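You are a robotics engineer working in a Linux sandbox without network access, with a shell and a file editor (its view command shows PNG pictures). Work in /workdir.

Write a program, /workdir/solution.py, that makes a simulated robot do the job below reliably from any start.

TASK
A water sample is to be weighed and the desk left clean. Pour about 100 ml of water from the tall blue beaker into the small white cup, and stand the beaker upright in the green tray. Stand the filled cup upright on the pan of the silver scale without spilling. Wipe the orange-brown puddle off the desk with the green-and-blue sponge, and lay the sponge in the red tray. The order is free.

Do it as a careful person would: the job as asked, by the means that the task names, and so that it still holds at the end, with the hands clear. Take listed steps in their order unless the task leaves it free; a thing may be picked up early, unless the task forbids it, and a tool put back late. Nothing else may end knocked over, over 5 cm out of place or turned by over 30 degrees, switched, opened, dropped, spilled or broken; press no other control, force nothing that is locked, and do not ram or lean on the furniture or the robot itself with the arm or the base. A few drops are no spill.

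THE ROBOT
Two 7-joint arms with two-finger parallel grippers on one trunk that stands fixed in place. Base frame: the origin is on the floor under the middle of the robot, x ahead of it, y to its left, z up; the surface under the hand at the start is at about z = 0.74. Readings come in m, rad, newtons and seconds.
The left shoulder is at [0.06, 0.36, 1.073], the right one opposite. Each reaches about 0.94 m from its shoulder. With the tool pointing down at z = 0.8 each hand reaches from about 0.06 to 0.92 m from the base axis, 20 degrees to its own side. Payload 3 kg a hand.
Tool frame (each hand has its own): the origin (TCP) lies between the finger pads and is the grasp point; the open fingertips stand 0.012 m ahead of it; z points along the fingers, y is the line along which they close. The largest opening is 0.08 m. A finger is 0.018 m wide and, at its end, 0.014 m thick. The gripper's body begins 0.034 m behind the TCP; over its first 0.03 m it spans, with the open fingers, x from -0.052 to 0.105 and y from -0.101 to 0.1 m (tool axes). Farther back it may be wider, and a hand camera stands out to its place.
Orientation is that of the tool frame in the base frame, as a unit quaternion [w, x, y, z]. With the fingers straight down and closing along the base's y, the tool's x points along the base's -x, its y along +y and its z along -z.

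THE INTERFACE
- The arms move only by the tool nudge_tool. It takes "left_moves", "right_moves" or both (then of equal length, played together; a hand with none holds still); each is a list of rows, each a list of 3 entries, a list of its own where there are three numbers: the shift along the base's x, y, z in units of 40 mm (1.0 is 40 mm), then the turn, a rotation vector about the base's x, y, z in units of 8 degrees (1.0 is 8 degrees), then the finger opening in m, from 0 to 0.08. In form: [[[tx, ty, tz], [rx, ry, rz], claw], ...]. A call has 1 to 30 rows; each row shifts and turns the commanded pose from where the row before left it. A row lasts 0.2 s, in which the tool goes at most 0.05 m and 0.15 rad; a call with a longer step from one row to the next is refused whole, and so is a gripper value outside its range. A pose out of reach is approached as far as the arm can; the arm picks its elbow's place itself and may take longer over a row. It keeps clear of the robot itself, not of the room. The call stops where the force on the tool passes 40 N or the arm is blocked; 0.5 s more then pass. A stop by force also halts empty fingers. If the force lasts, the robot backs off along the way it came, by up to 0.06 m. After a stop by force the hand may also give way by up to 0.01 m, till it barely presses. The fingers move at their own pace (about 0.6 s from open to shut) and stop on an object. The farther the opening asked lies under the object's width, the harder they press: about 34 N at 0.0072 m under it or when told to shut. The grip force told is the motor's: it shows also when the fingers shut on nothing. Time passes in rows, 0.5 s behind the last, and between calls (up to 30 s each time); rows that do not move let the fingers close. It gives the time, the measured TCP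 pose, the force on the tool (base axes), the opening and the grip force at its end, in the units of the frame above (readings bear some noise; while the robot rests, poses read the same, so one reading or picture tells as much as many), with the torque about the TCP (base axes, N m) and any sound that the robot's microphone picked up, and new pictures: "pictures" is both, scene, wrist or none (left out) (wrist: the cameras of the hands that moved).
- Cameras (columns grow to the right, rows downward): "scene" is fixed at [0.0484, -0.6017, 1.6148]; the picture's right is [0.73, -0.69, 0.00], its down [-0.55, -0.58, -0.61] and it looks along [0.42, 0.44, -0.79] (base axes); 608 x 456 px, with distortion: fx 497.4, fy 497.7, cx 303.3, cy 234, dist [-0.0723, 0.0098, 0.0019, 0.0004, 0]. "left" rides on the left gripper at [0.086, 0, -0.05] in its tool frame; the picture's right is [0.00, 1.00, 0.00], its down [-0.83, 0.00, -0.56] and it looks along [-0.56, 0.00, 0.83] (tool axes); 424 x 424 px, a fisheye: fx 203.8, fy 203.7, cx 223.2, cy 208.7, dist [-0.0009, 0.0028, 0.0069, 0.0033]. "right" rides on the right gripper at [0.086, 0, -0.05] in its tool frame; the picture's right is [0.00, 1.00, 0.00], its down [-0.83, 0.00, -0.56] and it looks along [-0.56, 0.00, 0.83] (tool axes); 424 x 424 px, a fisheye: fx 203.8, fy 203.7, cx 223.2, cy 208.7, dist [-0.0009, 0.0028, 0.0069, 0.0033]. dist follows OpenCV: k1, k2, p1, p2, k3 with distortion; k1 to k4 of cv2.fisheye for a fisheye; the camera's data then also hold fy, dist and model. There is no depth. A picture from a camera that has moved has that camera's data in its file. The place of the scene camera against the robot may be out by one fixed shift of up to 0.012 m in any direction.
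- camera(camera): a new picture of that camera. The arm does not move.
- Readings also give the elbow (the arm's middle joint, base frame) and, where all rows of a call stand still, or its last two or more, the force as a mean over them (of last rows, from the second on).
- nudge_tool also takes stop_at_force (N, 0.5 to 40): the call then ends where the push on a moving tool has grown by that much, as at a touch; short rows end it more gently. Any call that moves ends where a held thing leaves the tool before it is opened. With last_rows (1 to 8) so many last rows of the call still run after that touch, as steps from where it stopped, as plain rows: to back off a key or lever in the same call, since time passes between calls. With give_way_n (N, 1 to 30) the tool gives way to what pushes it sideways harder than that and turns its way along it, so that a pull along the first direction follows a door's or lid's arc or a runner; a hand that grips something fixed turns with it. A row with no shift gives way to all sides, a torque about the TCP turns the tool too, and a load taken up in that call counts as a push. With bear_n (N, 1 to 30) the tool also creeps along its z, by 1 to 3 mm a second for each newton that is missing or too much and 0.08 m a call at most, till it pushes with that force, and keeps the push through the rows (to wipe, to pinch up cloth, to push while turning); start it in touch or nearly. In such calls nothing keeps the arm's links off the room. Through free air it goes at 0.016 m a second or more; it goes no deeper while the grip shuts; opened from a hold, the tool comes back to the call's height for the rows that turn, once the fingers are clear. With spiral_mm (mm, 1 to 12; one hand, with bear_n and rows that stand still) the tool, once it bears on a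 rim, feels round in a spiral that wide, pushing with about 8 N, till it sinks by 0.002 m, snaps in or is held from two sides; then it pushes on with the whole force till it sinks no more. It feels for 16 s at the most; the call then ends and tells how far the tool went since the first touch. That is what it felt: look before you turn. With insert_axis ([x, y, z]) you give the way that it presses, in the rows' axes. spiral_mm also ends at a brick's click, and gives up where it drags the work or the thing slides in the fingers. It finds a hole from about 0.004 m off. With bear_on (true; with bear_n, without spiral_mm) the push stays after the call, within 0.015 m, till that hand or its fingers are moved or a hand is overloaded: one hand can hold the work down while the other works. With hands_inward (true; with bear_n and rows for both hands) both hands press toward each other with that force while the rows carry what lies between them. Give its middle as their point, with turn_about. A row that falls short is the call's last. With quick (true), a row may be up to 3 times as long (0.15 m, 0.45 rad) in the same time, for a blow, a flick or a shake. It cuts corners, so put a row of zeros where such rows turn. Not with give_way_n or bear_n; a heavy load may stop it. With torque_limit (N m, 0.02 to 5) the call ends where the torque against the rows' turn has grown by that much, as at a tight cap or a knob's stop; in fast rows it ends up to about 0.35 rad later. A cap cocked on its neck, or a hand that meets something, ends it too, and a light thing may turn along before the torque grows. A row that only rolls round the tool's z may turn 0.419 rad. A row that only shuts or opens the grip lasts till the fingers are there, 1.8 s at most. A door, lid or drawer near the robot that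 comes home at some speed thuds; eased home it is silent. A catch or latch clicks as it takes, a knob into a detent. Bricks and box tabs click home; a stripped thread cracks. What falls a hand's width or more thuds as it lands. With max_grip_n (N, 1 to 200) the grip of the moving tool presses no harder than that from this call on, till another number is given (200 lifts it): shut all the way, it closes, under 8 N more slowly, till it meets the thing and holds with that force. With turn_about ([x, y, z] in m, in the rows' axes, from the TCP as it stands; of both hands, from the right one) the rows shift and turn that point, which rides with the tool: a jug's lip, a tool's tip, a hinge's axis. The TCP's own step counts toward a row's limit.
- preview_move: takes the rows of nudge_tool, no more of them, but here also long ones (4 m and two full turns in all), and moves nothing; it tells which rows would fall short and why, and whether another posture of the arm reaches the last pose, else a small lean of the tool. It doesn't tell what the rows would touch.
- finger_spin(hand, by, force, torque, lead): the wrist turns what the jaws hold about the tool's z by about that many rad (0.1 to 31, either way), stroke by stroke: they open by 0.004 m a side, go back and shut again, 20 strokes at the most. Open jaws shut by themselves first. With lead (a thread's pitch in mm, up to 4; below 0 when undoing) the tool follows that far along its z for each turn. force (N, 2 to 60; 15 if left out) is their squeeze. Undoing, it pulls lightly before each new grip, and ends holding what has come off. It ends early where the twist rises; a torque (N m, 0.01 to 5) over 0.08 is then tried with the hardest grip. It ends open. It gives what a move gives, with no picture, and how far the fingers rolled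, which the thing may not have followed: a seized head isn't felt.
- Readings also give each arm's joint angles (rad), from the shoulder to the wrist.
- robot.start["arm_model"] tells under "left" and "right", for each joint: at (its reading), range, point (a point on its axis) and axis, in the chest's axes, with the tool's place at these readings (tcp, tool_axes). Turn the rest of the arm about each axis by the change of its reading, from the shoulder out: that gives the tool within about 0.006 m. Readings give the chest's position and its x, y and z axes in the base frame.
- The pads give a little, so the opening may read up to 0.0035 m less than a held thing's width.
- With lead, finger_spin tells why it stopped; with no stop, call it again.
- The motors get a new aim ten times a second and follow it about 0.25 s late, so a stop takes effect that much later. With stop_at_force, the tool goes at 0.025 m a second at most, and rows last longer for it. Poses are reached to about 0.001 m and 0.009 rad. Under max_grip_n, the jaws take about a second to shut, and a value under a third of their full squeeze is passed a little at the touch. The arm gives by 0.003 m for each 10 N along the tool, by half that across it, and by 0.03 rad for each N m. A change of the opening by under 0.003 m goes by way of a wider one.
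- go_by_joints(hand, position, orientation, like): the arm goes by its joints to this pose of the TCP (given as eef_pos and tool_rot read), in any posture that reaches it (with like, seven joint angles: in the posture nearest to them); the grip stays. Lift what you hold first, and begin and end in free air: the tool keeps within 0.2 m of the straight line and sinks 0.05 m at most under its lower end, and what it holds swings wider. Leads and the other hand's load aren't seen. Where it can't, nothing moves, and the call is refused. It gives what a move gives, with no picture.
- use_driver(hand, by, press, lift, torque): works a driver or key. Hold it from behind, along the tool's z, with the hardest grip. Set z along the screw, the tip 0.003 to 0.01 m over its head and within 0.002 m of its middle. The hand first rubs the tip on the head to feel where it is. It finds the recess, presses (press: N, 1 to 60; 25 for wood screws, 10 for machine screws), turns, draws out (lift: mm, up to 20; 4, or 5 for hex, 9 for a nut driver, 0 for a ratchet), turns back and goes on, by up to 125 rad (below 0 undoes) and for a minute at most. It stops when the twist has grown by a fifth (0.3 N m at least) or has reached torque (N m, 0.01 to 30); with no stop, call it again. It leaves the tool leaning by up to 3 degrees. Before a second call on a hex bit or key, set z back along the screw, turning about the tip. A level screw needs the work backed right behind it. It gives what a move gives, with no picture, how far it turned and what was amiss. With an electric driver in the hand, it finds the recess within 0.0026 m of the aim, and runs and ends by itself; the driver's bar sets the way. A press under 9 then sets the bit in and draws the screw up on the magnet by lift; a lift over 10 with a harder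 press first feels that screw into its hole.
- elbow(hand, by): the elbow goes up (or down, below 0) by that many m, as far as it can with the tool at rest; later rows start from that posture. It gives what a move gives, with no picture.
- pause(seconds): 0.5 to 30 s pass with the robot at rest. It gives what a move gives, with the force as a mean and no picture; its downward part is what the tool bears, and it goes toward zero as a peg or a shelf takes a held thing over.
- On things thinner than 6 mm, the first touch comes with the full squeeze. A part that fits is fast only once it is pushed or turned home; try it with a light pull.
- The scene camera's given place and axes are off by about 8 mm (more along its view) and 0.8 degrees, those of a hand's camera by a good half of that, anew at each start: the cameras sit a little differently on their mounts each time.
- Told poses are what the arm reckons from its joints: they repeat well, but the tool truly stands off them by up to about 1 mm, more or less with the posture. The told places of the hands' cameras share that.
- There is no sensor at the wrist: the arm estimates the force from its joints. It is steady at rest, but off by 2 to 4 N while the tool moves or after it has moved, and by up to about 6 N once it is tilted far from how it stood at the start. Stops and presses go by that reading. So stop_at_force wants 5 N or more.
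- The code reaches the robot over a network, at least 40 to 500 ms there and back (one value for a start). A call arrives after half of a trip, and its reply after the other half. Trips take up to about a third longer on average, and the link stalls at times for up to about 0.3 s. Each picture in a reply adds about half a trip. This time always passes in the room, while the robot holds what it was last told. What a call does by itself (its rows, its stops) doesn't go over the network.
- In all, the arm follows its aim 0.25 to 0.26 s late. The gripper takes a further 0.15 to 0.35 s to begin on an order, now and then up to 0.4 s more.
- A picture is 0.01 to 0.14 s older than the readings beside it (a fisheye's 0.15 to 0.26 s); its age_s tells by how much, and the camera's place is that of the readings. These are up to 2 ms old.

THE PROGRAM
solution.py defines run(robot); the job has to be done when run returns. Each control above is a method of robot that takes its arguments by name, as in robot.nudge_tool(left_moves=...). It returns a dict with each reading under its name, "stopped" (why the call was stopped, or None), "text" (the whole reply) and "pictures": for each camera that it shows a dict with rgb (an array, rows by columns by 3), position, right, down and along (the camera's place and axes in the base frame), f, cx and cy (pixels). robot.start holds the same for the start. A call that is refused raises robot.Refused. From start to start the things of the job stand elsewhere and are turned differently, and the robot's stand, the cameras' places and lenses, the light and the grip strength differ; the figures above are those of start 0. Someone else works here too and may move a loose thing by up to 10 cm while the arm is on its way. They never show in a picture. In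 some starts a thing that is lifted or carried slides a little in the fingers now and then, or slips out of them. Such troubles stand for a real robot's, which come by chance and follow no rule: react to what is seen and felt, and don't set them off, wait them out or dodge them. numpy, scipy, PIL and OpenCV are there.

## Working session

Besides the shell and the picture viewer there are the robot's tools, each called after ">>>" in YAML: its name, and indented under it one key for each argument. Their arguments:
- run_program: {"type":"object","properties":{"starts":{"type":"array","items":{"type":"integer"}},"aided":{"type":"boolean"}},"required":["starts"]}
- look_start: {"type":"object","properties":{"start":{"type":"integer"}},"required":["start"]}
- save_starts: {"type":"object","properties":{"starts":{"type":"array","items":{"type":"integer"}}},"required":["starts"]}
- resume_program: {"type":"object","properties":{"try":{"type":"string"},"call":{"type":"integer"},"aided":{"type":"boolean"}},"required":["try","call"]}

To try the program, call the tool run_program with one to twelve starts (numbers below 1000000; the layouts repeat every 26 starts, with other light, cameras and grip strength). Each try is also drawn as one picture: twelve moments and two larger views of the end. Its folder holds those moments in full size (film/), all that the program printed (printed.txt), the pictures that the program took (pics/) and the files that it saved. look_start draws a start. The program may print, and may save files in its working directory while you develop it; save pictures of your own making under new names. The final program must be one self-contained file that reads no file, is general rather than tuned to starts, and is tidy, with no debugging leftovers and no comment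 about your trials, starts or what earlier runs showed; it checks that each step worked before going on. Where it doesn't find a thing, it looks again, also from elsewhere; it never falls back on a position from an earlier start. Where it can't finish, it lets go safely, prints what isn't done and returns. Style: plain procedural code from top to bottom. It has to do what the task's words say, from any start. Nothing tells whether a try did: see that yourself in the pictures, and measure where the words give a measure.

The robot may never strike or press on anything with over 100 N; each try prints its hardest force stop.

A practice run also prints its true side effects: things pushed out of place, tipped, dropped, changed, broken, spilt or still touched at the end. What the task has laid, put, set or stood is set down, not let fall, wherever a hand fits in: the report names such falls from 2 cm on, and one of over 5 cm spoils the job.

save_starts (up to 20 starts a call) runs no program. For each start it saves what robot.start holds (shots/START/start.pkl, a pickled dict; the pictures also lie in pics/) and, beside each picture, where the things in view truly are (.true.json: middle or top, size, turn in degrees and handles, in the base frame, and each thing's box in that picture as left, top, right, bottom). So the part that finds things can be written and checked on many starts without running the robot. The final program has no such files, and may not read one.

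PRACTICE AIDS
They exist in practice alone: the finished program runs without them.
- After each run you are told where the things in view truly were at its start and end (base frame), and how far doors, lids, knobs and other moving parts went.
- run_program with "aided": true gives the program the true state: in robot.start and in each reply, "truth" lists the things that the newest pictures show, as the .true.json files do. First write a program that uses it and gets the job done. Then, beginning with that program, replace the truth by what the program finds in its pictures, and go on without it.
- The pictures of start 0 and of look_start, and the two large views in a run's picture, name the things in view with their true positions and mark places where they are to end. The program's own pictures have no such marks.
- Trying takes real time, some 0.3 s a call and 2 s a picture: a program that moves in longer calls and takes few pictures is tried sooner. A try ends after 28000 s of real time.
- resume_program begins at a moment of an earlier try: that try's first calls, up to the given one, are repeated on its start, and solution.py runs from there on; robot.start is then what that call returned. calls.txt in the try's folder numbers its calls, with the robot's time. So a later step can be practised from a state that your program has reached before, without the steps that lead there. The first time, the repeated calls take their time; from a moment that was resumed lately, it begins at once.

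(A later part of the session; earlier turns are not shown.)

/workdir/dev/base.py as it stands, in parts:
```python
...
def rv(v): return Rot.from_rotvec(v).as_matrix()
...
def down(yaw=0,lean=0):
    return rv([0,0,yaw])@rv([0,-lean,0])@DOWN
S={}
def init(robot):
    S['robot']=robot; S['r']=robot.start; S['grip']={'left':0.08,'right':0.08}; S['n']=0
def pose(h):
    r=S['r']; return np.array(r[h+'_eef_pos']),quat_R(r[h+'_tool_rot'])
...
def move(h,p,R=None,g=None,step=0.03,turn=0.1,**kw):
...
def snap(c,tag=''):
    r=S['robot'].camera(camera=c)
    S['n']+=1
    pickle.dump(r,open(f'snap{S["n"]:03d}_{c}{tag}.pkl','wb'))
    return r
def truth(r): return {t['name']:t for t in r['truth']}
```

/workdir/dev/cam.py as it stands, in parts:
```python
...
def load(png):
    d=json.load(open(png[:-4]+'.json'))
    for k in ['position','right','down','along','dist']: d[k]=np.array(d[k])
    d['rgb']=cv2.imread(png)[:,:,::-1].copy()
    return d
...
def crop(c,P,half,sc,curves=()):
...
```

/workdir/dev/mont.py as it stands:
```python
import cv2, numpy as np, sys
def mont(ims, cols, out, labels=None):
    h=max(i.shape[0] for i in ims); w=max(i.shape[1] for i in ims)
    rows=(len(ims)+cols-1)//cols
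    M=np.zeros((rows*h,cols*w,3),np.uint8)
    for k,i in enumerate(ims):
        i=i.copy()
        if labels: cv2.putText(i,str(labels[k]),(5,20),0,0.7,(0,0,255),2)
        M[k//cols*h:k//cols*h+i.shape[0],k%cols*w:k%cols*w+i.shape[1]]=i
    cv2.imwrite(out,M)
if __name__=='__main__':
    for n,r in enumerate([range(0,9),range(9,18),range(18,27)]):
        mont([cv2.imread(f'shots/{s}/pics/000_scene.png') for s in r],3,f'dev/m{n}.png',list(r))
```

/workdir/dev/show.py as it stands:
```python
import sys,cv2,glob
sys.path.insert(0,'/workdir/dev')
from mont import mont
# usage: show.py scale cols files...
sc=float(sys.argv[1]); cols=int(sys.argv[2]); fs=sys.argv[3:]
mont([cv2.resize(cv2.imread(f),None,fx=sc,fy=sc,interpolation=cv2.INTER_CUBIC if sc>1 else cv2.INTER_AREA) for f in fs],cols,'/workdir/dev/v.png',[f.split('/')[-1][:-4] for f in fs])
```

```bash
cd /workdir; cat > dev/e3.py <<'E'
KEYS={0.6288: 0, 0.5994: 26, 0.5743: 52, 0.5758: 78, 0.6532: 104, 0.6414: 130, 0.6676: 156, 0.6278: 182, 0.628: 208, 0.6386: 234, 0.3323: 260, 0.6229: 286}
# up step deg/row, top angle, hold rows, back step, lip offset
EXP={0:None,26:(2,72,0,8,0.0),52:(4,74,0,8,0.0),78:(8,76,0,8,0.0),104:(8,72,3,8,0.0),130:(4,74,0,8,0.012)}
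def grip(h,g,**kw):
    S['grip'][h]=g
    S['r']=S['robot'].nudge_tool(**{h+'_moves':[[[0,0,0],[0,0,0],g]]*3},**kw)
def Rz(a): return rv([0,0,a])
def Ry(a): return rv([0,a,0])
def path(h,poses,**kw):
    p0,R0=pose(h); rows=[]
    for p,R in poses:
        rows.append([((p-p0)/0.04).tolist(),(Rot.from_matrix(R@R0.T).as_rotvec()/np.radians(8)).tolist(),S['grip'][h]]); p0,R0=p,R
    t0=S['r']['t']; S['r']=S['robot'].nudge_tool(**{h+'_moves':rows},**kw); print('path',len(rows),S['r']['t']-t0,S['r']['stopped'])
def run(robot):
    init(robot)
    T=truth(robot.start); ex=EXP[KEYS[round(robot.start['left_eef_pos'][0],4)]]
    b=np.array(T['blue beaker']['centre']); c=np.array(T['small white cup']['centre']); s=np.array(T['kitchen scale pan']['top'])
    move('right',[0.36,-0.3,1.15],down())
    move('left',[0.40,0.3,1.1],down())
    move('right',[0.40,-0.3,1.05],down(np.pi/2))
    move('right',[0.42,-0.3,1.0],down(np.pi*0.99))
    G=Ry(-np.radians(32))@down(np.pi)
    depth=0.017; short=0.002
    tcp=np.array([b[0]-short,b[1],0.86-depth])
    move('right',tcp+[-0.02,0,0.06],G); snap('right','_before')
    if ex:
        move('right',tcp+[0,0,0.04],G)
        move('right',tcp,G,step=0.008)
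        grip('right',0.0)
        move('right',tcp+[0,0,0.06],G,step=0.008)
        lip_in=np.array([0.032+short,0,depth]); psi=-np.pi/2
        def at(th):
            H=np.interp(th,[0,20,35,45,55,65,80],[0.14,0.09,0.06,0.045,0.032,0.024,0.02])
            B=Rz(psi)@Ry(np.radians(th)); lip=np.array([c[0],c[1],0.818+H])+Rz(psi)@[ex[4],0,0]
            return lip-B@lip_in,B@G
        move('right',[0.45,-0.2,0.98],Rz(psi)@G,step=0.015,turn=0.06)
        move('right',*at(0),step=0.015)
        path('right',[at(t) for t in np.arange(3,43,3)])
        up=list(np.arange(ex[1],42,-ex[0])[::-1]); ths=up+[ex[1]]*ex[2]+list(np.arange(ex[1]-ex[3],38,-ex[3]))
        print('EXP',ex,ths)
        path('right',[at(t) for t in ths]); snap('right','_poured')
        path('right',[at(t) for t in np.arange(36,-1,-4)])
        move('right',[0.42,-0.3,0.98],Rz(psi)@G,step=0.015)
        move('right',[0.42,-0.3,0.93],G,step=0.015,turn=0.06)
        move('right',tcp+[0,0,0.03],G,step=0.015)
        move('right',tcp+[0,0,-0.01],step=0.003,stop_at_force=6)
        grip('right',0.08)
        move('right',tcp+[0,0,0.04],G,step=0.015)
        move('right',tcp+[-0.02,0,0.06],G); snap('right','_after')
    move('right',[0.38,-0.35,1.05],down(np.pi*0.9))
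    move('left',[c[0]-0.02,c[1],0.98],down(0,-0.3)); snap('left','_cup')
    move('left',[c[0],c[1],0.86],down(0))
    move('left',[c[0],c[1],0.80],step=0.006)
    grip('left',0.0)
    move('left',[c[0],c[1],0.86],step=0.008)
    move('left',[s[0],s[1],0.86],step=0.015)
    move('left',[s[0],s[1],0.826],step=0.008)
    move('left',[s[0],s[1],0.80],step=0.003,stop_at_force=6)
    grip('left',0.08)
    move('left',[s[0],s[1],0.90],step=0.01); snap('left','_scale')
E
cat dev/base.py dev/e3.py | sed "s/^    print(h,'err'.*//" > solution.py
```

```text
(no output)
```

>>> run_program:
  starts: [0,26,52,78,104,130]
  aided: true

```text
start 0: the program ran to its end; ended at 48 s after 19 calls; force stops 0; side effects: sponge was laid on the spill, not wiped over it; picture: runs/006_start0/film.png
truly, at the start (base frame, m): blue beaker middle [0.531, -0.28, 0.8], turned 72.0 degrees; small white cup middle [0.503, -0.09, 0.779], turned 159.0 degrees; green pass tray middle [0.402, -0.456, 0.752], turned -179.0 degrees; kitchen scale pan top [0.568, 0.219, 0.758], turned -90.0 degrees; sponge middle [0.351, 0.105, 0.756]; red rework tray middle [0.65, -0.011, 0.752], turned 90.0 degrees; small monitor middle [0.659, -0.355, 0.932], turned 90.0 degrees; kitchen scale middle [0.55, 0.219, 0.749], turned -90.0 degrees; kitchen scale tare button middle [0.464, 0.164, 0.759], slid to -0.0 (shut 0.0, open 0.002); wire spool middle [0.798, -0.005, 0.755], turned 90.0 degrees
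truly, at the end (base frame, m): blue beaker middle [0.531, -0.28, 0.8], turned 72.0 degrees; small white cup middle [0.569, 0.219, 0.797], turned 159.0 degrees; green pass tray middle [0.402, -0.456, 0.752], turned -179.0 degrees; kitchen scale pan top [0.568, 0.219, 0.758], turned -90.0 degrees; sponge middle [0.351, 0.105, 0.756]; red rework tray middle [0.65, -0.011, 0.752], turned 90.0 degrees; kitchen scale middle [0.55, 0.219, 0.749], turned -90.0 degrees; kitchen scale tare button middle [0.464, 0.164, 0.759], slid to -0.0 (shut 0.0, open 0.002); small monitor middle [0.659, -0.355, 0.932], turned 90.0 degrees; wire spool middle [0.798, -0.005, 0.755], turned 90.0 degrees
truly, parts that move: kitchen scale tare button slides from 0 (shut) to 2 (open) mm: -0 at the start, -0 to -0 on the way, -0 at the end
STOPPED stopped in row 5 (left hand): the force on the tool changed by as much as was asked; the commanded pose now lies on the row's line, as far along as the tool got

start 26: the program ran to its end; ended at 89 s after 37 calls; force stops 1, the hardest at 46 N; side effects: spilled 9 ml or g; blue beaker was dropped, not set down; sponge was laid on the spill, not wiped over it; something was spilt; picture: runs/006_start26/film.png
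truly, at the start (base frame, m): blue beaker middle [0.531, -0.28, 0.8], turned 72.0 degrees; small white cup middle [0.503, -0.09, 0.779], turned 159.0 degrees; green pass tray middle [0.402, -0.456, 0.752], turned -179.0 degrees; kitchen scale pan top [0.568, 0.219, 0.758], turned -90.0 degrees; sponge middle [0.351, 0.105, 0.756]; red rework tray middle [0.65, -0.011, 0.752], turned 90.0 degrees; small monitor middle [0.659, -0.355, 0.932], turned 90.0 degrees; kitchen scale middle [0.55, 0.219, 0.749], turned -90.0 degrees; kitchen scale tare button middle [0.464, 0.164, 0.759], slid to -0.0 (shut 0.0, open 0.002); wire spool middle [0.798, -0.005, 0.755], turned 90.0 degrees
truly, at the end (base frame, m): blue beaker middle [0.49, -0.195, 0.8], turned -8.0 degrees; small white cup middle [0.481, -0.016, 0.779], turned 157.0 degrees; green pass tray middle [0.402, -0.456, 0.752], turned -179.0 degrees; kitchen scale pan top [0.568, 0.219, 0.758], turned -90.0 degrees; sponge middle [0.351, 0.105, 0.756]; red rework tray middle [0.65, -0.011, 0.752], turned 90.0 degrees; kitchen scale middle [0.55, 0.219, 0.749], turned -90.0 degrees; kitchen scale tare button middle [0.464, 0.164, 0.759], slid to -0.0 (shut 0.0, open 0.002); small monitor middle [0.659, -0.355, 0.932], turned 90.0 degrees; wire spool middle [0.798, -0.005, 0.755], turned 90.0 degrees
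truly, parts that move: kitchen scale tare button slides from 0 (shut) to 2 (open) mm: -0 at the start, -0 to -0 on the way, -0 at the end
STOPPED stopped in row 27 (right hand): the held thing left the tool; the commanded pose is now the measured one
path 14 3.3999999999999986 None
EXP (2, 72, 0, 8, 0.0) [np.int64(44), np.int64(46), np.int64(48), np.int64(50), np.int64(52), np.int64(54), np.int64(56), np.int64(58), np.int64(60), np.int64(62), np.int64(64), np.int64(66), np.int64(68), np.int64(70), np.int64(72), np.int64(64), np.int64(56), np.int64(48), np.int64(40)]
path 19 4.399999999999999 None
path 10 2.6000000000000014 None
STOPPED stopped in row 14 (right hand): the force on the tool changed by as much as was asked; the commanded pose now lies on the row's line, as far along as the tool got
STOPPED stopped in row 11 (left hand): the force on the tool passed its limit at 46 N (the readings are from after the stop); the commanded pose is now the measured one

start 52: the program ran to its end; ended at 90 s after 37 calls; force stops 1, the hardest at 40 N; side effects: white cup tipped; spilled 45 ml or g; sponge was laid on the spill, not wiped over it; something was spilt; picture: runs/006_start52/film.png
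truly, at the start (base frame, m): blue beaker middle [0.531, -0.28, 0.8], turned 72.0 degrees; small white cup middle [0.503, -0.09, 0.779], turned 159.0 degrees; green pass tray middle [0.402, -0.456, 0.752], turned -179.0 degrees; kitchen scale pan top [0.568, 0.219, 0.758], turned -90.0 degrees; sponge middle [0.351, 0.105, 0.756]; red rework tray middle [0.65, -0.011, 0.752], turned 90.0 degrees; small monitor middle [0.659, -0.355, 0.932], turned 90.0 degrees; kitchen scale middle [0.55, 0.219, 0.749], turned -90.0 degrees; kitchen scale tare button middle [0.464, 0.164, 0.759], slid to -0.0 (shut 0.0, open 0.002); wire spool middle [0.798, -0.005, 0.755], turned 90.0 degrees
truly, at the end (base frame, m): blue beaker middle [0.531, -0.281, 0.8], turned 73.0 degrees; small white cup middle [0.573, 0.163, 0.791], turned -159.0 degrees; green pass tray middle [0.402, -0.456, 0.752], turned -179.0 degrees; kitchen scale pan top [0.568, 0.219, 0.758], turned -90.0 degrees; sponge middle [0.351, 0.105, 0.756]; red rework tray middle [0.65, -0.011, 0.752], turned 90.0 degrees; kitchen scale middle [0.55, 0.219, 0.749], turned -90.0 degrees; kitchen scale tare button middle [0.464, 0.164, 0.759], slid to -0.0 (shut 0.0, open 0.002); small monitor middle [0.659, -0.355, 0.932], turned 90.0 degrees; wire spool middle [0.798, -0.005, 0.755], turned 90.0 degrees
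truly, parts that move: kitchen scale tare button slides from 0 (shut) to 2 (open) mm: -0 at the start, -0 to -0 on the way, -0 at the end
path 14 3.6000000000000014 None
EXP (4, 74, 0, 8, 0.0) [np.int64(46), np.int64(50), np.int64(54), np.int64(58), np.int64(62), np.int64(66), np.int64(70), np.int64(74), np.int64(66), np.int64(58), np.int64(50), np.int64(42)]
path 12 3.1000000000000014 None
path 10 3.0 None
STOPPED stopped in row 12 (right hand): the force on the tool changed by as much as was asked; the commanded pose now lies on the row's line, as far along as the tool got
STOPPED stopped in row 11 (left hand): the force on the tool passed its limit at 40 N (the readings are from after the stop); the commanded pose is now the measured one
STOPPED stopped in row 3 (left hand): the force on the tool changed by as much as was asked; the commanded pose now lies on the row's line, as far along as the tool got

start 78: the program ran to its end; ended at 87 s after 37 calls; force stops 1, the hardest at 40 N; side effects: spilled 36 ml or g; sponge was laid on the spill, not wiped over it; something was spilt; picture: runs/006_start78/film.png
truly, at the start (base frame, m): blue beaker middle [0.531, -0.28, 0.8], turned 72.0 degrees; small white cup middle [0.503, -0.09, 0.779], turned 159.0 degrees; green pass tray middle [0.402, -0.456, 0.752], turned -179.0 degrees; kitchen scale pan top [0.568, 0.219, 0.758], turned -90.0 degrees; sponge middle [0.351, 0.105, 0.756]; red rework tray middle [0.65, -0.011, 0.752], turned 90.0 degrees; small monitor middle [0.659, -0.355, 0.932], turned 90.0 degrees; kitchen scale middle [0.55, 0.219, 0.749], turned -90.0 degrees; kitchen scale tare button middle [0.464, 0.164, 0.759], slid to -0.0 (shut 0.0, open 0.002)
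truly, at the end (base frame, m): blue beaker middle [0.531, -0.282, 0.8], turned 75.0 degrees; small white cup middle [0.567, 0.189, 0.797], turned 180.0 degrees; green pass tray middle [0.402, -0.456, 0.752], turned -179.0 degrees; kitchen scale pan top [0.568, 0.219, 0.758], turned -90.0 degrees; sponge middle [0.351, 0.105, 0.756]; red rework tray middle [0.65, -0.011, 0.752], turned 90.0 degrees; kitchen scale middle [0.55, 0.219, 0.749], turned -90.0 degrees; kitchen scale tare button middle [0.464, 0.164, 0.759], slid to -0.0 (shut 0.0, open 0.002); small monitor middle [0.659, -0.355, 0.932], turned 90.0 degrees; wire spool middle [0.798, -0.005, 0.755], turned 90.0 degrees
truly, parts that move: kitchen scale tare button slides from 0 (shut) to 2 (open) mm: -0 at the start, -0 to -0 on the way, -0 at the end
path 14 3.5 None
EXP (8, 76, 0, 8, 0.0) [np.int64(44), np.int64(52), np.int64(60), np.int64(68), np.int64(76), np.int64(68), np.int64(60), np.int64(52), np.int64(44)]
path 9 2.3999999999999986 None
path 10 2.8999999999999986 None
STOPPED stopped in row 12 (right hand): the force on the tool changed by as much as was asked; the commanded pose now lies on the row's line, as far along as the tool got
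STOPPED stopped in row 11 (left hand): the force on the tool passed its limit at 40 N (the readings are from after the stop); the commanded pose is now the measured one
STOPPED stopped in row 3 (left hand): the force on the tool changed by as much as was asked; the commanded pose now lies on the row's line, as far along as the tool got

start 104: the program ran to its end; ended at 84 s after 37 calls; force stops 0; side effects: white cup tipped; spilled 61 ml or g; sponge was laid on the spill, not wiped over it; something was spilt; picture: runs/006_start104/film.png
truly, at the start (base frame, m): blue beaker middle [0.531, -0.28, 0.8], turned 72.0 degrees; small white cup middle [0.503, -0.09, 0.779], turned 159.0 degrees; green pass tray middle [0.402, -0.456, 0.752], turned -179.0 degrees; kitchen scale pan top [0.568, 0.219, 0.758], turned -90.0 degrees; sponge middle [0.351, 0.105, 0.756]; red rework tray middle [0.65, -0.011, 0.752], turned 90.0 degrees; small monitor middle [0.659, -0.355, 0.932], turned 90.0 degrees; kitchen scale middle [0.55, 0.219, 0.749], turned -90.0 degrees; kitchen scale tare button middle [0.464, 0.164, 0.759], slid to -0.0 (shut 0.0, open 0.002); wire spool middle [0.798, -0.005, 0.755], turned 90.0 degrees; guide rail middle [0.778, -0.15, 0.751], turned 98.0 degrees
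truly, at the end (base frame, m): blue beaker middle [0.528, -0.28, 0.8], turned 72.0 degrees; small white cup middle [0.561, 0.159, 0.791], turned 137.0 degrees; green pass tray middle [0.402, -0.456, 0.752], turned -179.0 degrees; kitchen scale pan top [0.568, 0.219, 0.758], turned -90.0 degrees; sponge middle [0.351, 0.105, 0.756]; red rework tray middle [0.65, -0.011, 0.752], turned 90.0 degrees; kitchen scale middle [0.55, 0.219, 0.749], turned -90.0 degrees; kitchen scale tare button middle [0.464, 0.164, 0.759], slid to -0.0 (shut 0.0, open 0.002); small monitor middle [0.659, -0.355, 0.932], turned 90.0 degrees; wire spool middle [0.798, -0.005, 0.755], turned 90.0 degrees
truly, parts that move: kitchen scale tare button slides from 0 (shut) to 2 (open) mm: -0 at the start, -0 to -0 on the way, -0 at the end
path 14 3.6000000000000014 None
EXP (8, 72, 3, 8, 0.0) [np.int64(48), np.int64(56), np.int64(64), np.int64(72), 72, 72, 72, np.int64(64), np.int64(56), np.int64(48), np.int64(40)]
path 11 2.799999999999997 None
path 10 2.6000000000000014 None
STOPPED stopped in row 12 (right hand): the force on the tool changed by as much as was asked; the commanded pose now lies on the row's line, as far along as the tool got
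STOPPED stopped in row 2 (left hand): the force on the tool changed by as much as was asked; the commanded pose now lies on the row's line, as far along as the tool got

start 130: the program ran to its end; ended at 84 s after 37 calls; force stops 1, the hardest at 40 N; side effects: spilled 19 ml or g; sponge was laid on the spill, not wiped over it; something was spilt; picture: runs/006_start130/film.png
truly, at the start (base frame, m): blue beaker middle [0.531, -0.28, 0.8], turned 72.0 degrees; small white cup middle [0.503, -0.09, 0.779], turned 159.0 degrees; green pass tray middle [0.402, -0.456, 0.752], turned -179.0 degrees; kitchen scale pan top [0.568, 0.219, 0.758], turned -90.0 degrees; sponge middle [0.351, 0.105, 0.756]; red rework tray middle [0.65, -0.011, 0.752], turned 90.0 degrees; small monitor middle [0.659, -0.355, 0.932], turned 90.0 degrees; kitchen scale middle [0.55, 0.219, 0.749], turned -90.0 degrees; kitchen scale tare button middle [0.464, 0.164, 0.759], slid to -0.0 (shut 0.0, open 0.002); wire spool middle [0.798, -0.005, 0.755], turned 90.0 degrees
truly, at the end (base frame, m): blue beaker middle [0.526, -0.281, 0.8], turned 73.0 degrees; small white cup middle [0.574, 0.189, 0.797], turned 153.0 degrees; green pass tray middle [0.402, -0.456, 0.752], turned -179.0 degrees; kitchen scale pan top [0.568, 0.219, 0.758], turned -90.0 degrees; sponge middle [0.351, 0.105, 0.756]; red rework tray middle [0.65, -0.011, 0.752], turned 90.0 degrees; kitchen scale middle [0.55, 0.219, 0.749], turned -90.0 degrees; kitchen scale tare button middle [0.464, 0.164, 0.759], slid to -0.0 (shut 0.0, open 0.002); small monitor middle [0.659, -0.355, 0.932], turned 90.0 degrees; wire spool middle [0.798, -0.005, 0.755], turned 90.0 degrees
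truly, parts that move: kitchen scale tare button slides from 0 (shut) to 2 (open) mm: -0 at the start, -0 to -0 on the way, -0 at the end
path 14 3.3999999999999986 None
EXP (4, 74, 0, 8, 0.012) [np.int64(46), np.int64(50), np.int64(54), np.int64(58), np.int64(62), np.int64(66), np.int64(70), np.int64(74), np.int64(66), np.int64(58), np.int64(50), np.int64(42)]
path 12 3.1000000000000014 None
path 10 2.700000000000003 None
STOPPED stopped in row 12 (right hand): the force on the tool changed by as much as was asked; the commanded pose now lies on the row's line, as far along as the tool got
STOPPED stopped in row 3 (left hand): the force on the tool changed by as much as was asked; the commanded pose now lies on the row's line, as far along as the tool got
```

```bash
ls /workdir/runs
```

```text
003_start0
004_start0
006_start0
006_start104
006_start130
006_start26
006_start52
006_start78
```

```bash
cd /workdir; ls runs/006_start52/pics/*.png | xargs -n1 basename | tr '\n' ' '; cat runs/006_start26/calls.txt | head -20 | tr '\n' ';'; cd dev; cat > t.py <<'E'
from cam import *; from mont import mont
import glob
ims=[];L=[]
for tag,p,h in [('right_poured',[0.503,-0.08,0.81],150),('left_cup',[0.503,-0.06,0.77],90)]:
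  for s in [26,52,78,104,130]:
    r=pickle.load(open(glob.glob(f'../runs/006_start{s}/snap*{tag}.pkl')[0],'rb'))
    C=list(r['pictures'].values())[0]; ims.append(crop(C,p,h,180/h)); L.append(s)
    print(s,tag,[(t['name'],t['centre'],t['tilt']) for t in r['truth'] if t['name'] in('blue beaker','small white cup')])
for s in [0,26,78,130]:
    r=pickle.load(open(glob.glob(f'../runs/006_start{s}/snap*scale.pkl')[0],'rb'))
    C=list(r['pictures'].values())[0]; ims.append(crop(C,[0.52,0.22,0.76],110,180/110)); L.append(s)
mont(ims,5,'v.png',L)
E
python3 t.py
```

```text
000_left.png 000_right.png 000_scene.png 008_right.png 020_right.png 032_right.png 036_left.png 050_left.png 1 1.8 s nudge_tool;2 4.3 s nudge_tool;3 8.1 s nudge_tool;4 11.9 s nudge_tool;5 14.0 s nudge_tool;6 14.1 s camera;7 14.9 s nudge_tool;8 16.5 s nudge_tool;9 18.6 s nudge_tool;10 20.9 s nudge_tool;11 27.8 s nudge_tool;12 30.6 s nudge_tool;13 34.0 s nudge_tool;14 38.4 s nudge_tool;15 38.4 s camera;16 41.0 s nudge_tool;17 45.2 s nudge_tool;18 51.2 s nudge_tool;19 53.6 s nudge_tool;20 56.9 s nudge_tool;26 right_poured [('blue beaker', [0.496, -0.208, 0.8], 0), ('small white cup', [0.481, -0.016, 0.779], 0)]
52 right_poured [('blue beaker', [0.503, -0.026, 0.845], 43), ('small white cup', [0.504, -0.095, 0.779], 0)]
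78 right_poured [('blue beaker', [0.502, -0.025, 0.844], 46), ('small white cup', [0.504, -0.099, 0.779], 0)]
104 right_poured [('blue beaker', [0.503, -0.025, 0.847], 42), ('small white cup', [0.505, -0.095, 0.779], 0)]
130 right_poured [('blue beaker', [0.501, -0.038, 0.841], 46), ('small white cup', [0.508, -0.11, 0.779], 0)]
26 left_cup [('blue beaker', [0.49, -0.185, 0.8], 0), ('small white cup', [0.481, -0.016, 0.779], 0)]
52 left_cup [('blue beaker', [0.531, -0.281, 0.8], 0), ('small white cup', [0.505, -0.098, 0.779], 0)]
78 left_cup [('blue beaker', [0.531, -0.282, 0.8], 0), ('small white cup', [0.504, -0.1, 0.779], 0)]
104 left_cup [('blue beaker', [0.528, -0.28, 0.8], 0), ('small white cup', [0.505, -0.096, 0.779], 0)]
130 left_cup [('blue beaker', [0.526, -0.281, 0.8], 0), ('small white cup', [0.508, -0.11, 0.779], 0)]
```

View /workdir/dev/v.png

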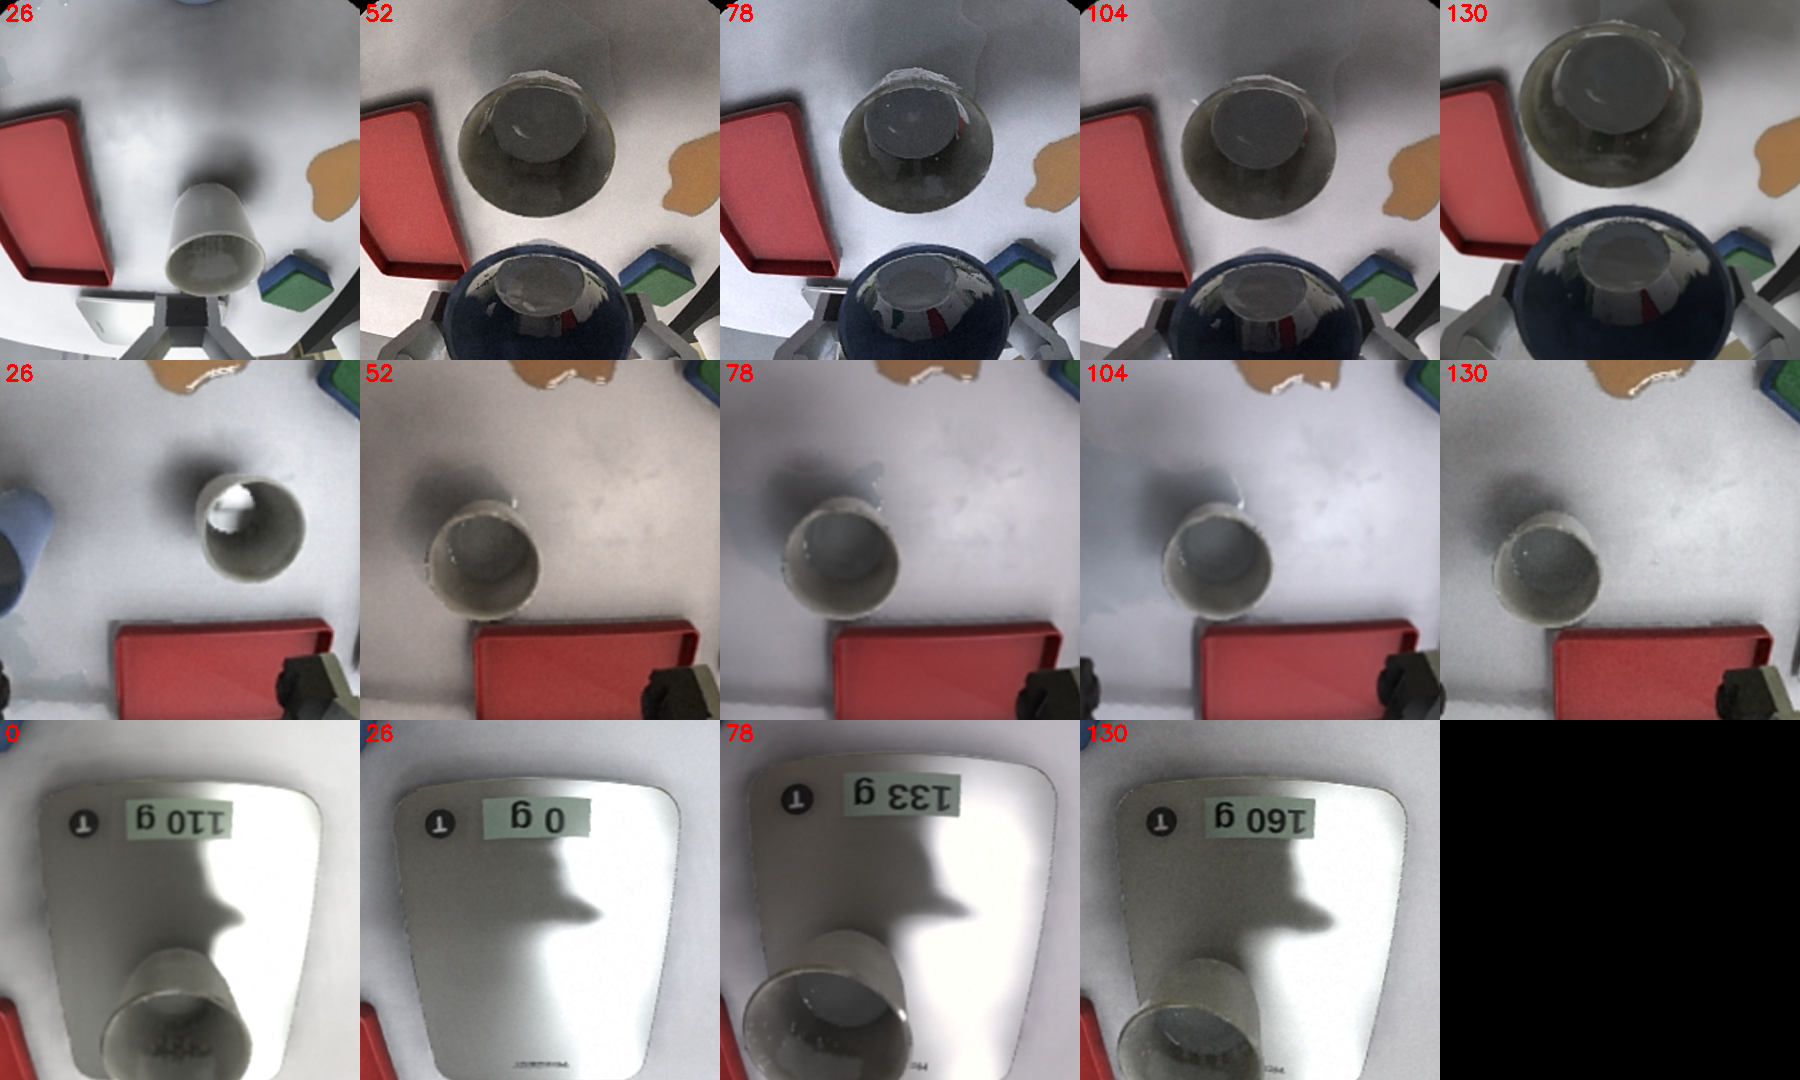

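```bash
cd /workdir; ls runs/006_start26/film runs/006_start52/film | tr '\n' ' '; python3 dev/show.py 0.75 4 runs/006_start26/film/0[2-5]*.png runs/006_start52/film/0[4-7]*.png; python3 - <<'E'
import pickle,glob
for s in [26,52,78,104,130]:
    for f in sorted(glob.glob(f'runs/006_start{s}/snap*before.pkl')):
        r=pickle.load(open(f,'rb')); print(s,[(t['name'],t['centre']) for t in r['truth'] if t['name'] in('blue beaker','small white cup')])
E
```

```text
runs/006_start26/film: 00_0s.png 01_8s.png 02_21s.png 03_28s.png 04_34s.png 05_41s.png 06_57s.png 07_64s.png 08_69s.png 09_76s.png 10_89s.png 11_89s.png  runs/006_start52/film: 00_0s.png 01_8s.png 02_22s.png 03_28s.png 04_34s.png 05_41s.png 06_57s.png 07_64s.png 08_70s.png 09_76s.png 10_87s.png 11_90s.png 26 [('blue beaker', [0.531, -0.28, 0.8]), ('small white cup', [0.503, -0.09, 0.779])]
52 [('blue beaker', [0.531, -0.28, 0.8]), ('small white cup', [0.503, -0.09, 0.779])]
78 [('blue beaker', [0.531, -0.28, 0.8]), ('small white cup', [0.503, -0.09, 0.779])]
104 [('blue beaker', [0.531, -0.28, 0.8]), ('small white cup', [0.503, -0.09, 0.779])]
130 [('blue beaker', [0.531, -0.28, 0.8]), ('small white cup', [0.503, -0.09, 0.779])]
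```

View /workdir/dev/v.png

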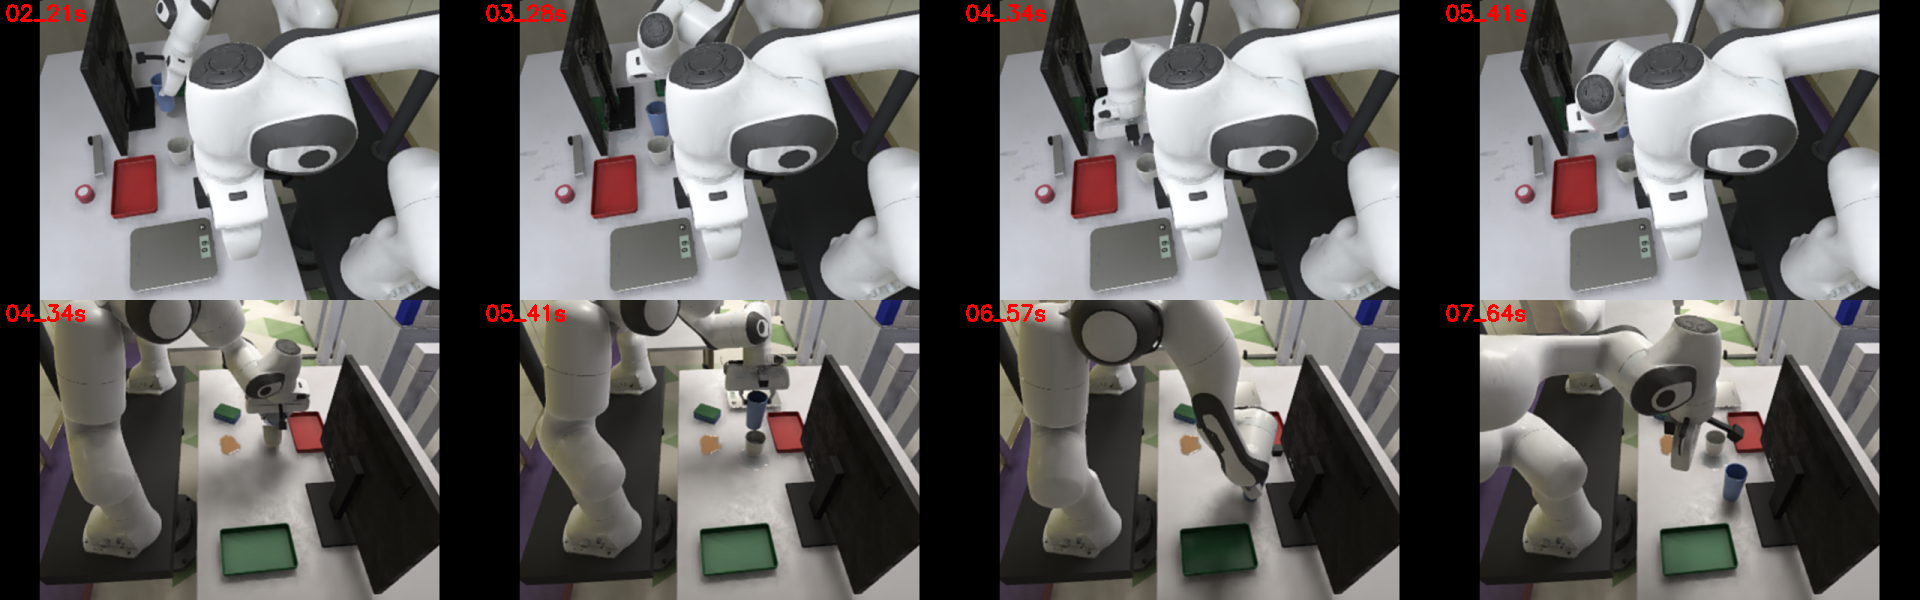

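```bash
cd /workdir; cat >> dev/base.py <<'E'
def grip(h,g,**kw):
    S['grip'][h]=g
    S['r']=S['robot'].nudge_tool(**{h+'_moves':[[[0,0,0],[0,0,0],g]]*3},**kw)
def Rz(a): return rv([0,0,a])
def Ry(a): return rv([0,a,0])
def path(h,poses,**kw):
    p0,R0=pose(h); rows=[]
    for p,R in poses:
        rows.append([((p-p0)/0.04).tolist(),(Rot.from_matrix(R@R0.T).as_rotvec()/np.radians(8)).tolist(),S['grip'][h]]); p0,R0=p,R
    t0=S['r']['t']; S['r']=S['robot'].nudge_tool(**{h+'_moves':rows},**kw)
    if S['r']['stopped']: print('STOPPED',S['r']['stopped'])
def inhand(h,name):
    r=S['r']; t=truth(r).get(name); p,R=pose(h)
    print(r['t'],np.round(p,3),'rel',t and np.round((np.array(t['centre'])-p)*1000),t and t.get('tilt'),'w',r[h+'_gripper_width'],'gf',r[h+'_gripper_force'],{k:v for k,v in r.items() if 'sound' in k or 'hear' in k})
E
sed -i "s/^    print(h,'err'.*//" dev/base.py
cat > dev/e4.py <<'E'
def run(robot):
    init(robot)
    T=truth(robot.start)
    b=np.array(T['blue beaker']['centre'])
    move('right',[0.36,-0.3,1.15],down())
    move('left',[0.40,0.3,1.1],down())
    move('right',[0.40,-0.3,1.05],down(np.pi/2))
    move('right',[0.42,-0.3,1.0],down(np.pi*0.99))
    G=Ry(-np.radians(32))@down(np.pi)
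    depth=0.017; short=0.002
    tcp=np.array([b[0]-short,b[1],0.86-depth])
    move('right',tcp+[-0.02,0,0.06],G); snap('right','_before')
    move('right',tcp+[0,0,0.04],G)
    move('right',tcp,G,step=0.008)
    grip('right',0.0); inhand('right','blue beaker')
    for z in [0.01,0.02,0.04,0.06]:
        move('right',tcp+[0,0,z],G,step=0.008); inhand('right','blue beaker')
    p0=tcp+[0,0,0.06]
    for k in list(range(1,15))+list(range(13,-1,-1)):
        s=k/14
        move('right',p0+s*(np.array([0.45,-0.2,0.98])-p0),Rz(-s*np.pi/2)@G,step=0.015,turn=0.06); inhand('right','blue beaker')
        if S['r']['right_gripper_width']<0.03: print(S['r']['text']); break
E
cat dev/base.py dev/e4.py > solution.py; python3 - <<'E'
import pickle
d=pickle.load(open('shots/260/start.pkl','rb')); print(d['text'])
E
```

```text
t: 0.0
left_eef_pos: [0.3323, 0.0474, 1.1333]
left_tool_rot: [0.001, 0.001, 1.0, 0.0]
left_force: [0.0, 0.0, 0.0]
left_wrist_torque: [0.0, 0.0, 0.0]
left_gripper_width: 0.0799
left_gripper_force: 0.1
left_joint angles: [0.723, -0.452, 0.113, 2.367, 0.052, 1.223, 0.808]
left_elbow: [0.0059, 0.3959, 1.3932]
right_eef_pos: [0.4533, -0.3505, 1.0783]
right_tool_rot: [0.0, 0.0, 1.0, 0.0]
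right_force: [0.0, 0.0, 0.0]
right_wrist_torque: [0.0, 0.0, 0.0]
right_gripper_width: 0.0799
right_gripper_force: 0.0
right_joint angles: [0.019, -0.48, 0.005, 2.536, 0.002, 1.086, 0.023]
right_elbow: [-0.013, -0.3609, 1.3908]
chest position: [-0.0, 0.0, 1.073]
chest axes: [[1.0, 0.0, 0.0], [0.0, 1.0, 0.0], [0.0, 0.0, 1.0]]
```

>>> run_program:
  starts: [26]
  aided: true

```text
start 26: the program ran to its end; ended at 50 s after 41 calls; force stops 0; side effects: blue beaker is still touched; sponge was laid on the spill, not wiped over it; picture: runs/007_start26/film.png
truly, at the start (base frame, m): blue beaker middle [0.531, -0.28, 0.8], turned 72.0 degrees; small white cup middle [0.503, -0.09, 0.779], turned 159.0 degrees; green pass tray middle [0.402, -0.456, 0.752], turned -179.0 degrees; kitchen scale pan top [0.568, 0.219, 0.758], turned -90.0 degrees; sponge middle [0.351, 0.105, 0.756]; red rework tray middle [0.65, -0.011, 0.752], turned 90.0 degrees; small monitor middle [0.659, -0.355, 0.932], turned 90.0 degrees; kitchen scale middle [0.55, 0.219, 0.749], turned -90.0 degrees; kitchen scale tare button middle [0.464, 0.164, 0.759], slid to -0.0 (shut 0.0, open 0.002); wire spool middle [0.798, -0.005, 0.755], turned 90.0 degrees
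truly, at the end (base frame, m): blue beaker middle [0.531, -0.279, 0.859], turned 72.0 degrees; small white cup middle [0.503, -0.09, 0.779], turned 159.0 degrees; green pass tray middle [0.402, -0.456, 0.752], turned -179.0 degrees; kitchen scale pan top [0.568, 0.219, 0.758], turned -90.0 degrees; sponge middle [0.351, 0.105, 0.756]; red rework tray middle [0.65, -0.011, 0.752], turned 90.0 degrees; small monitor middle [0.659, -0.355, 0.932], turned 90.0 degrees; guide rail middle [0.778, -0.15, 0.751], turned 98.0 degrees; kitchen scale tare button middle [0.464, 0.164, 0.759], slid to -0.0 (shut 0.0, open 0.002); kitchen scale middle [0.55, 0.219, 0.749], turned -90.0 degrees; wire spool middle [0.798, -0.005, 0.755], turned 90.0 degrees
truly, parts that move: kitchen scale tare button slides from 0 (shut) to 2 (open) mm: -0 at the start, -0 to -0 on the way, -0 at the end
18.7 [ 0.529 -0.281  0.843] rel [  2.  -0. -43.] 0 w 0.0637 gf 38.0 {}
19.6 [ 0.53  -0.28   0.852] rel [  2.   1. -43.] 0 w 0.0637 gf 37.9 {}
20.6 [ 0.528 -0.28   0.863] rel [  2.  -0. -43.] 0 w 0.0637 gf 38.1 {}
21.8 [ 0.53  -0.28   0.883] rel [  2.   0. -43.] 0 w 0.0637 gf 39.1 {}
23.0 [ 0.529 -0.28   0.904] rel [  1.   0. -44.] 0 w 0.0637 gf 37.9 {}
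23.9 [ 0.523 -0.274  0.908] rel [  2.  -1. -43.] 0 w 0.0637 gf 38.1 {}
24.9 [ 0.518 -0.269  0.914] rel [  2.  -0. -43.] 0 w 0.0637 gf 38.3 {}
25.9 [ 0.512 -0.263  0.92 ] rel [  1.  -0. -43.] 0 w 0.0637 gf 37.7 {}
26.9 [ 0.507 -0.257  0.925] rel [  2.  -1. -44.] 0 w 0.0637 gf 37.7 {}
27.9 [ 0.5   -0.251  0.931] rel [  2.  -1. -43.] 0 w 0.0637 gf 37.9 {}
28.9 [ 0.496 -0.246  0.936] rel [  1.  -1. -44.] 0 w 0.0637 gf 38.4 {}
29.8 [ 0.489 -0.24   0.941] rel [  1.  -1. -43.] 0 w 0.0637 gf 38.6 {}
30.8 [ 0.484 -0.233  0.947] rel [  2.  -2. -43.] 0 w 0.0637 gf 38.0 {}
31.8 [ 0.478 -0.229  0.953] rel [  1.  -2. -43.] 0 w 0.0637 gf 38.0 {}
32.8 [ 0.473 -0.223  0.958] rel [  1.  -2. -43.] 0 w 0.0637 gf 37.8 {}
33.7 [ 0.466 -0.217  0.964] rel [  1.  -2. -43.] 0 w 0.0637 gf 37.9 {}
34.7 [ 0.462 -0.212  0.968] rel [  0.  -2. -43.] 0 w 0.0637 gf 37.6 {}
35.7 [ 0.456 -0.205  0.975] rel [ -1.  -2. -43.] 0 w 0.0637 gf 38.3 {}
36.7 [ 0.45 -0.2   0.98] rel [  0.  -2. -43.] 0 w 0.0637 gf 38.3 {}
37.7 [ 0.456 -0.206  0.975] rel [ -0.  -2. -43.] 0 w 0.0637 gf 38.7 {}
38.6 [ 0.461 -0.211  0.969] rel [  0.  -2. -43.] 0 w 0.0637 gf 37.9 {}
39.6 [ 0.467 -0.218  0.964] rel [  1.  -1. -44.] 0 w 0.0637 gf 37.0 {}
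40.6 [ 0.472 -0.223  0.958] rel [  1.  -1. -43.] 0 w 0.0637 gf 37.6 {}
41.6 [ 0.478 -0.228  0.951] rel [  1.  -2. -43.] 0 w 0.0637 gf 37.7 {}
42.5 [ 0.483 -0.234  0.948] rel [  2.  -1. -44.] 0 w 0.0637 gf 37.7 {}
43.5 [ 0.49  -0.24   0.941] rel [  2.  -2. -43.] 0 w 0.0637 gf 37.7 {}
44.5 [ 0.495 -0.246  0.936] rel [  1.  -1. -43.] 0 w 0.0637 gf 37.3 {}
45.5 [ 0.501 -0.252  0.93 ] rel [  1.  -1. -43.] 0 w 0.0637 gf 37.6 {}
46.5 [ 0.507 -0.257  0.926] rel [  2.  -1. -44.] 0 w 0.0637 gf 37.8 {}
47.5 [ 0.512 -0.263  0.92 ] rel [  2.  -0. -43.] 1 w 0.0637 gf 38.3 {}
48.5 [ 0.518 -0.269  0.915] rel [  1.   0. -44.] 0 w 0.0637 gf 38.1 {}
49.5 [ 0.523 -0.274  0.908] rel [  2.  -1. -43.] 0 w 0.0637 gf 37.3 {}
50.5 [ 0.528 -0.279  0.903] rel [  3.   0. -44.] 0 w 0.0637 gf 38.0 {}
```

```bash
cd /workdir; cat > dev/e5.py <<'E'
def rel(h,name):
    r=S['r']; t=truth(r).get(name); p,R=pose(h)
    return None if t is None else np.r_[R.T@(np.array(t['centre'])-p)*1000,t.get('tilt',0)]
def run(robot):
    init(robot)
    T=truth(robot.start)
    b=np.array(T['blue beaker']['centre'])
    move('right',[0.36,-0.3,1.15],down(),step=0.045)
    move('left',[0.40,0.3,1.1],down(),step=0.045)
    move('right',[0.40,-0.3,1.05],down(np.pi/2),turn=0.14)
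    move('right',[0.42,-0.3,1.0],down(np.pi*0.99),turn=0.14)
    G=Ry(-np.radians(32))@down(np.pi)
    depth=0.017; short=0.002
    tcp=np.array([b[0]-short,b[1],0.86-depth])
    move('right',tcp+[-0.02,0,0.06],G); r=snap('right','_before')
    b=np.array(truth(r)['blue beaker']['centre']); tcp=np.array([b[0]-short,b[1],0.86-depth])
    move('right',tcp+[0,0,0.04],G)
    move('right',tcp,G,step=0.008)
    grip('right',0.0); last=rel('right','blue beaker'); print('grip',S['r']['right_gripper_force'],last)
    for k,(p,R) in enumerate([(tcp+[0,0,0.06],G)]+[([0.45,-0.2,0.98],Rz(-np.pi/2)@G),([0.45,-0.4,0.9],Rz(-np.pi/4)@G),([0.5,-0.25,0.9],G)]*3):
        move('right',p,R,step=0.015,turn=0.06); now=rel('right','blue beaker')
        if now is None or np.abs(now-last).max()>2.5: print(k,S['r']['t'],'change',None if now is None else np.round(now-last),S['r']['right_gripper_width'])
        if now is not None: last=now
        if S['r']['right_gripper_width']<0.03: print([l for l in S['r']['text'].split('\n') if 'left_' not in l and 'chest' not in l]); break
E
cat dev/base.py dev/e5.py > solution.py
```

```text
(no output)
```

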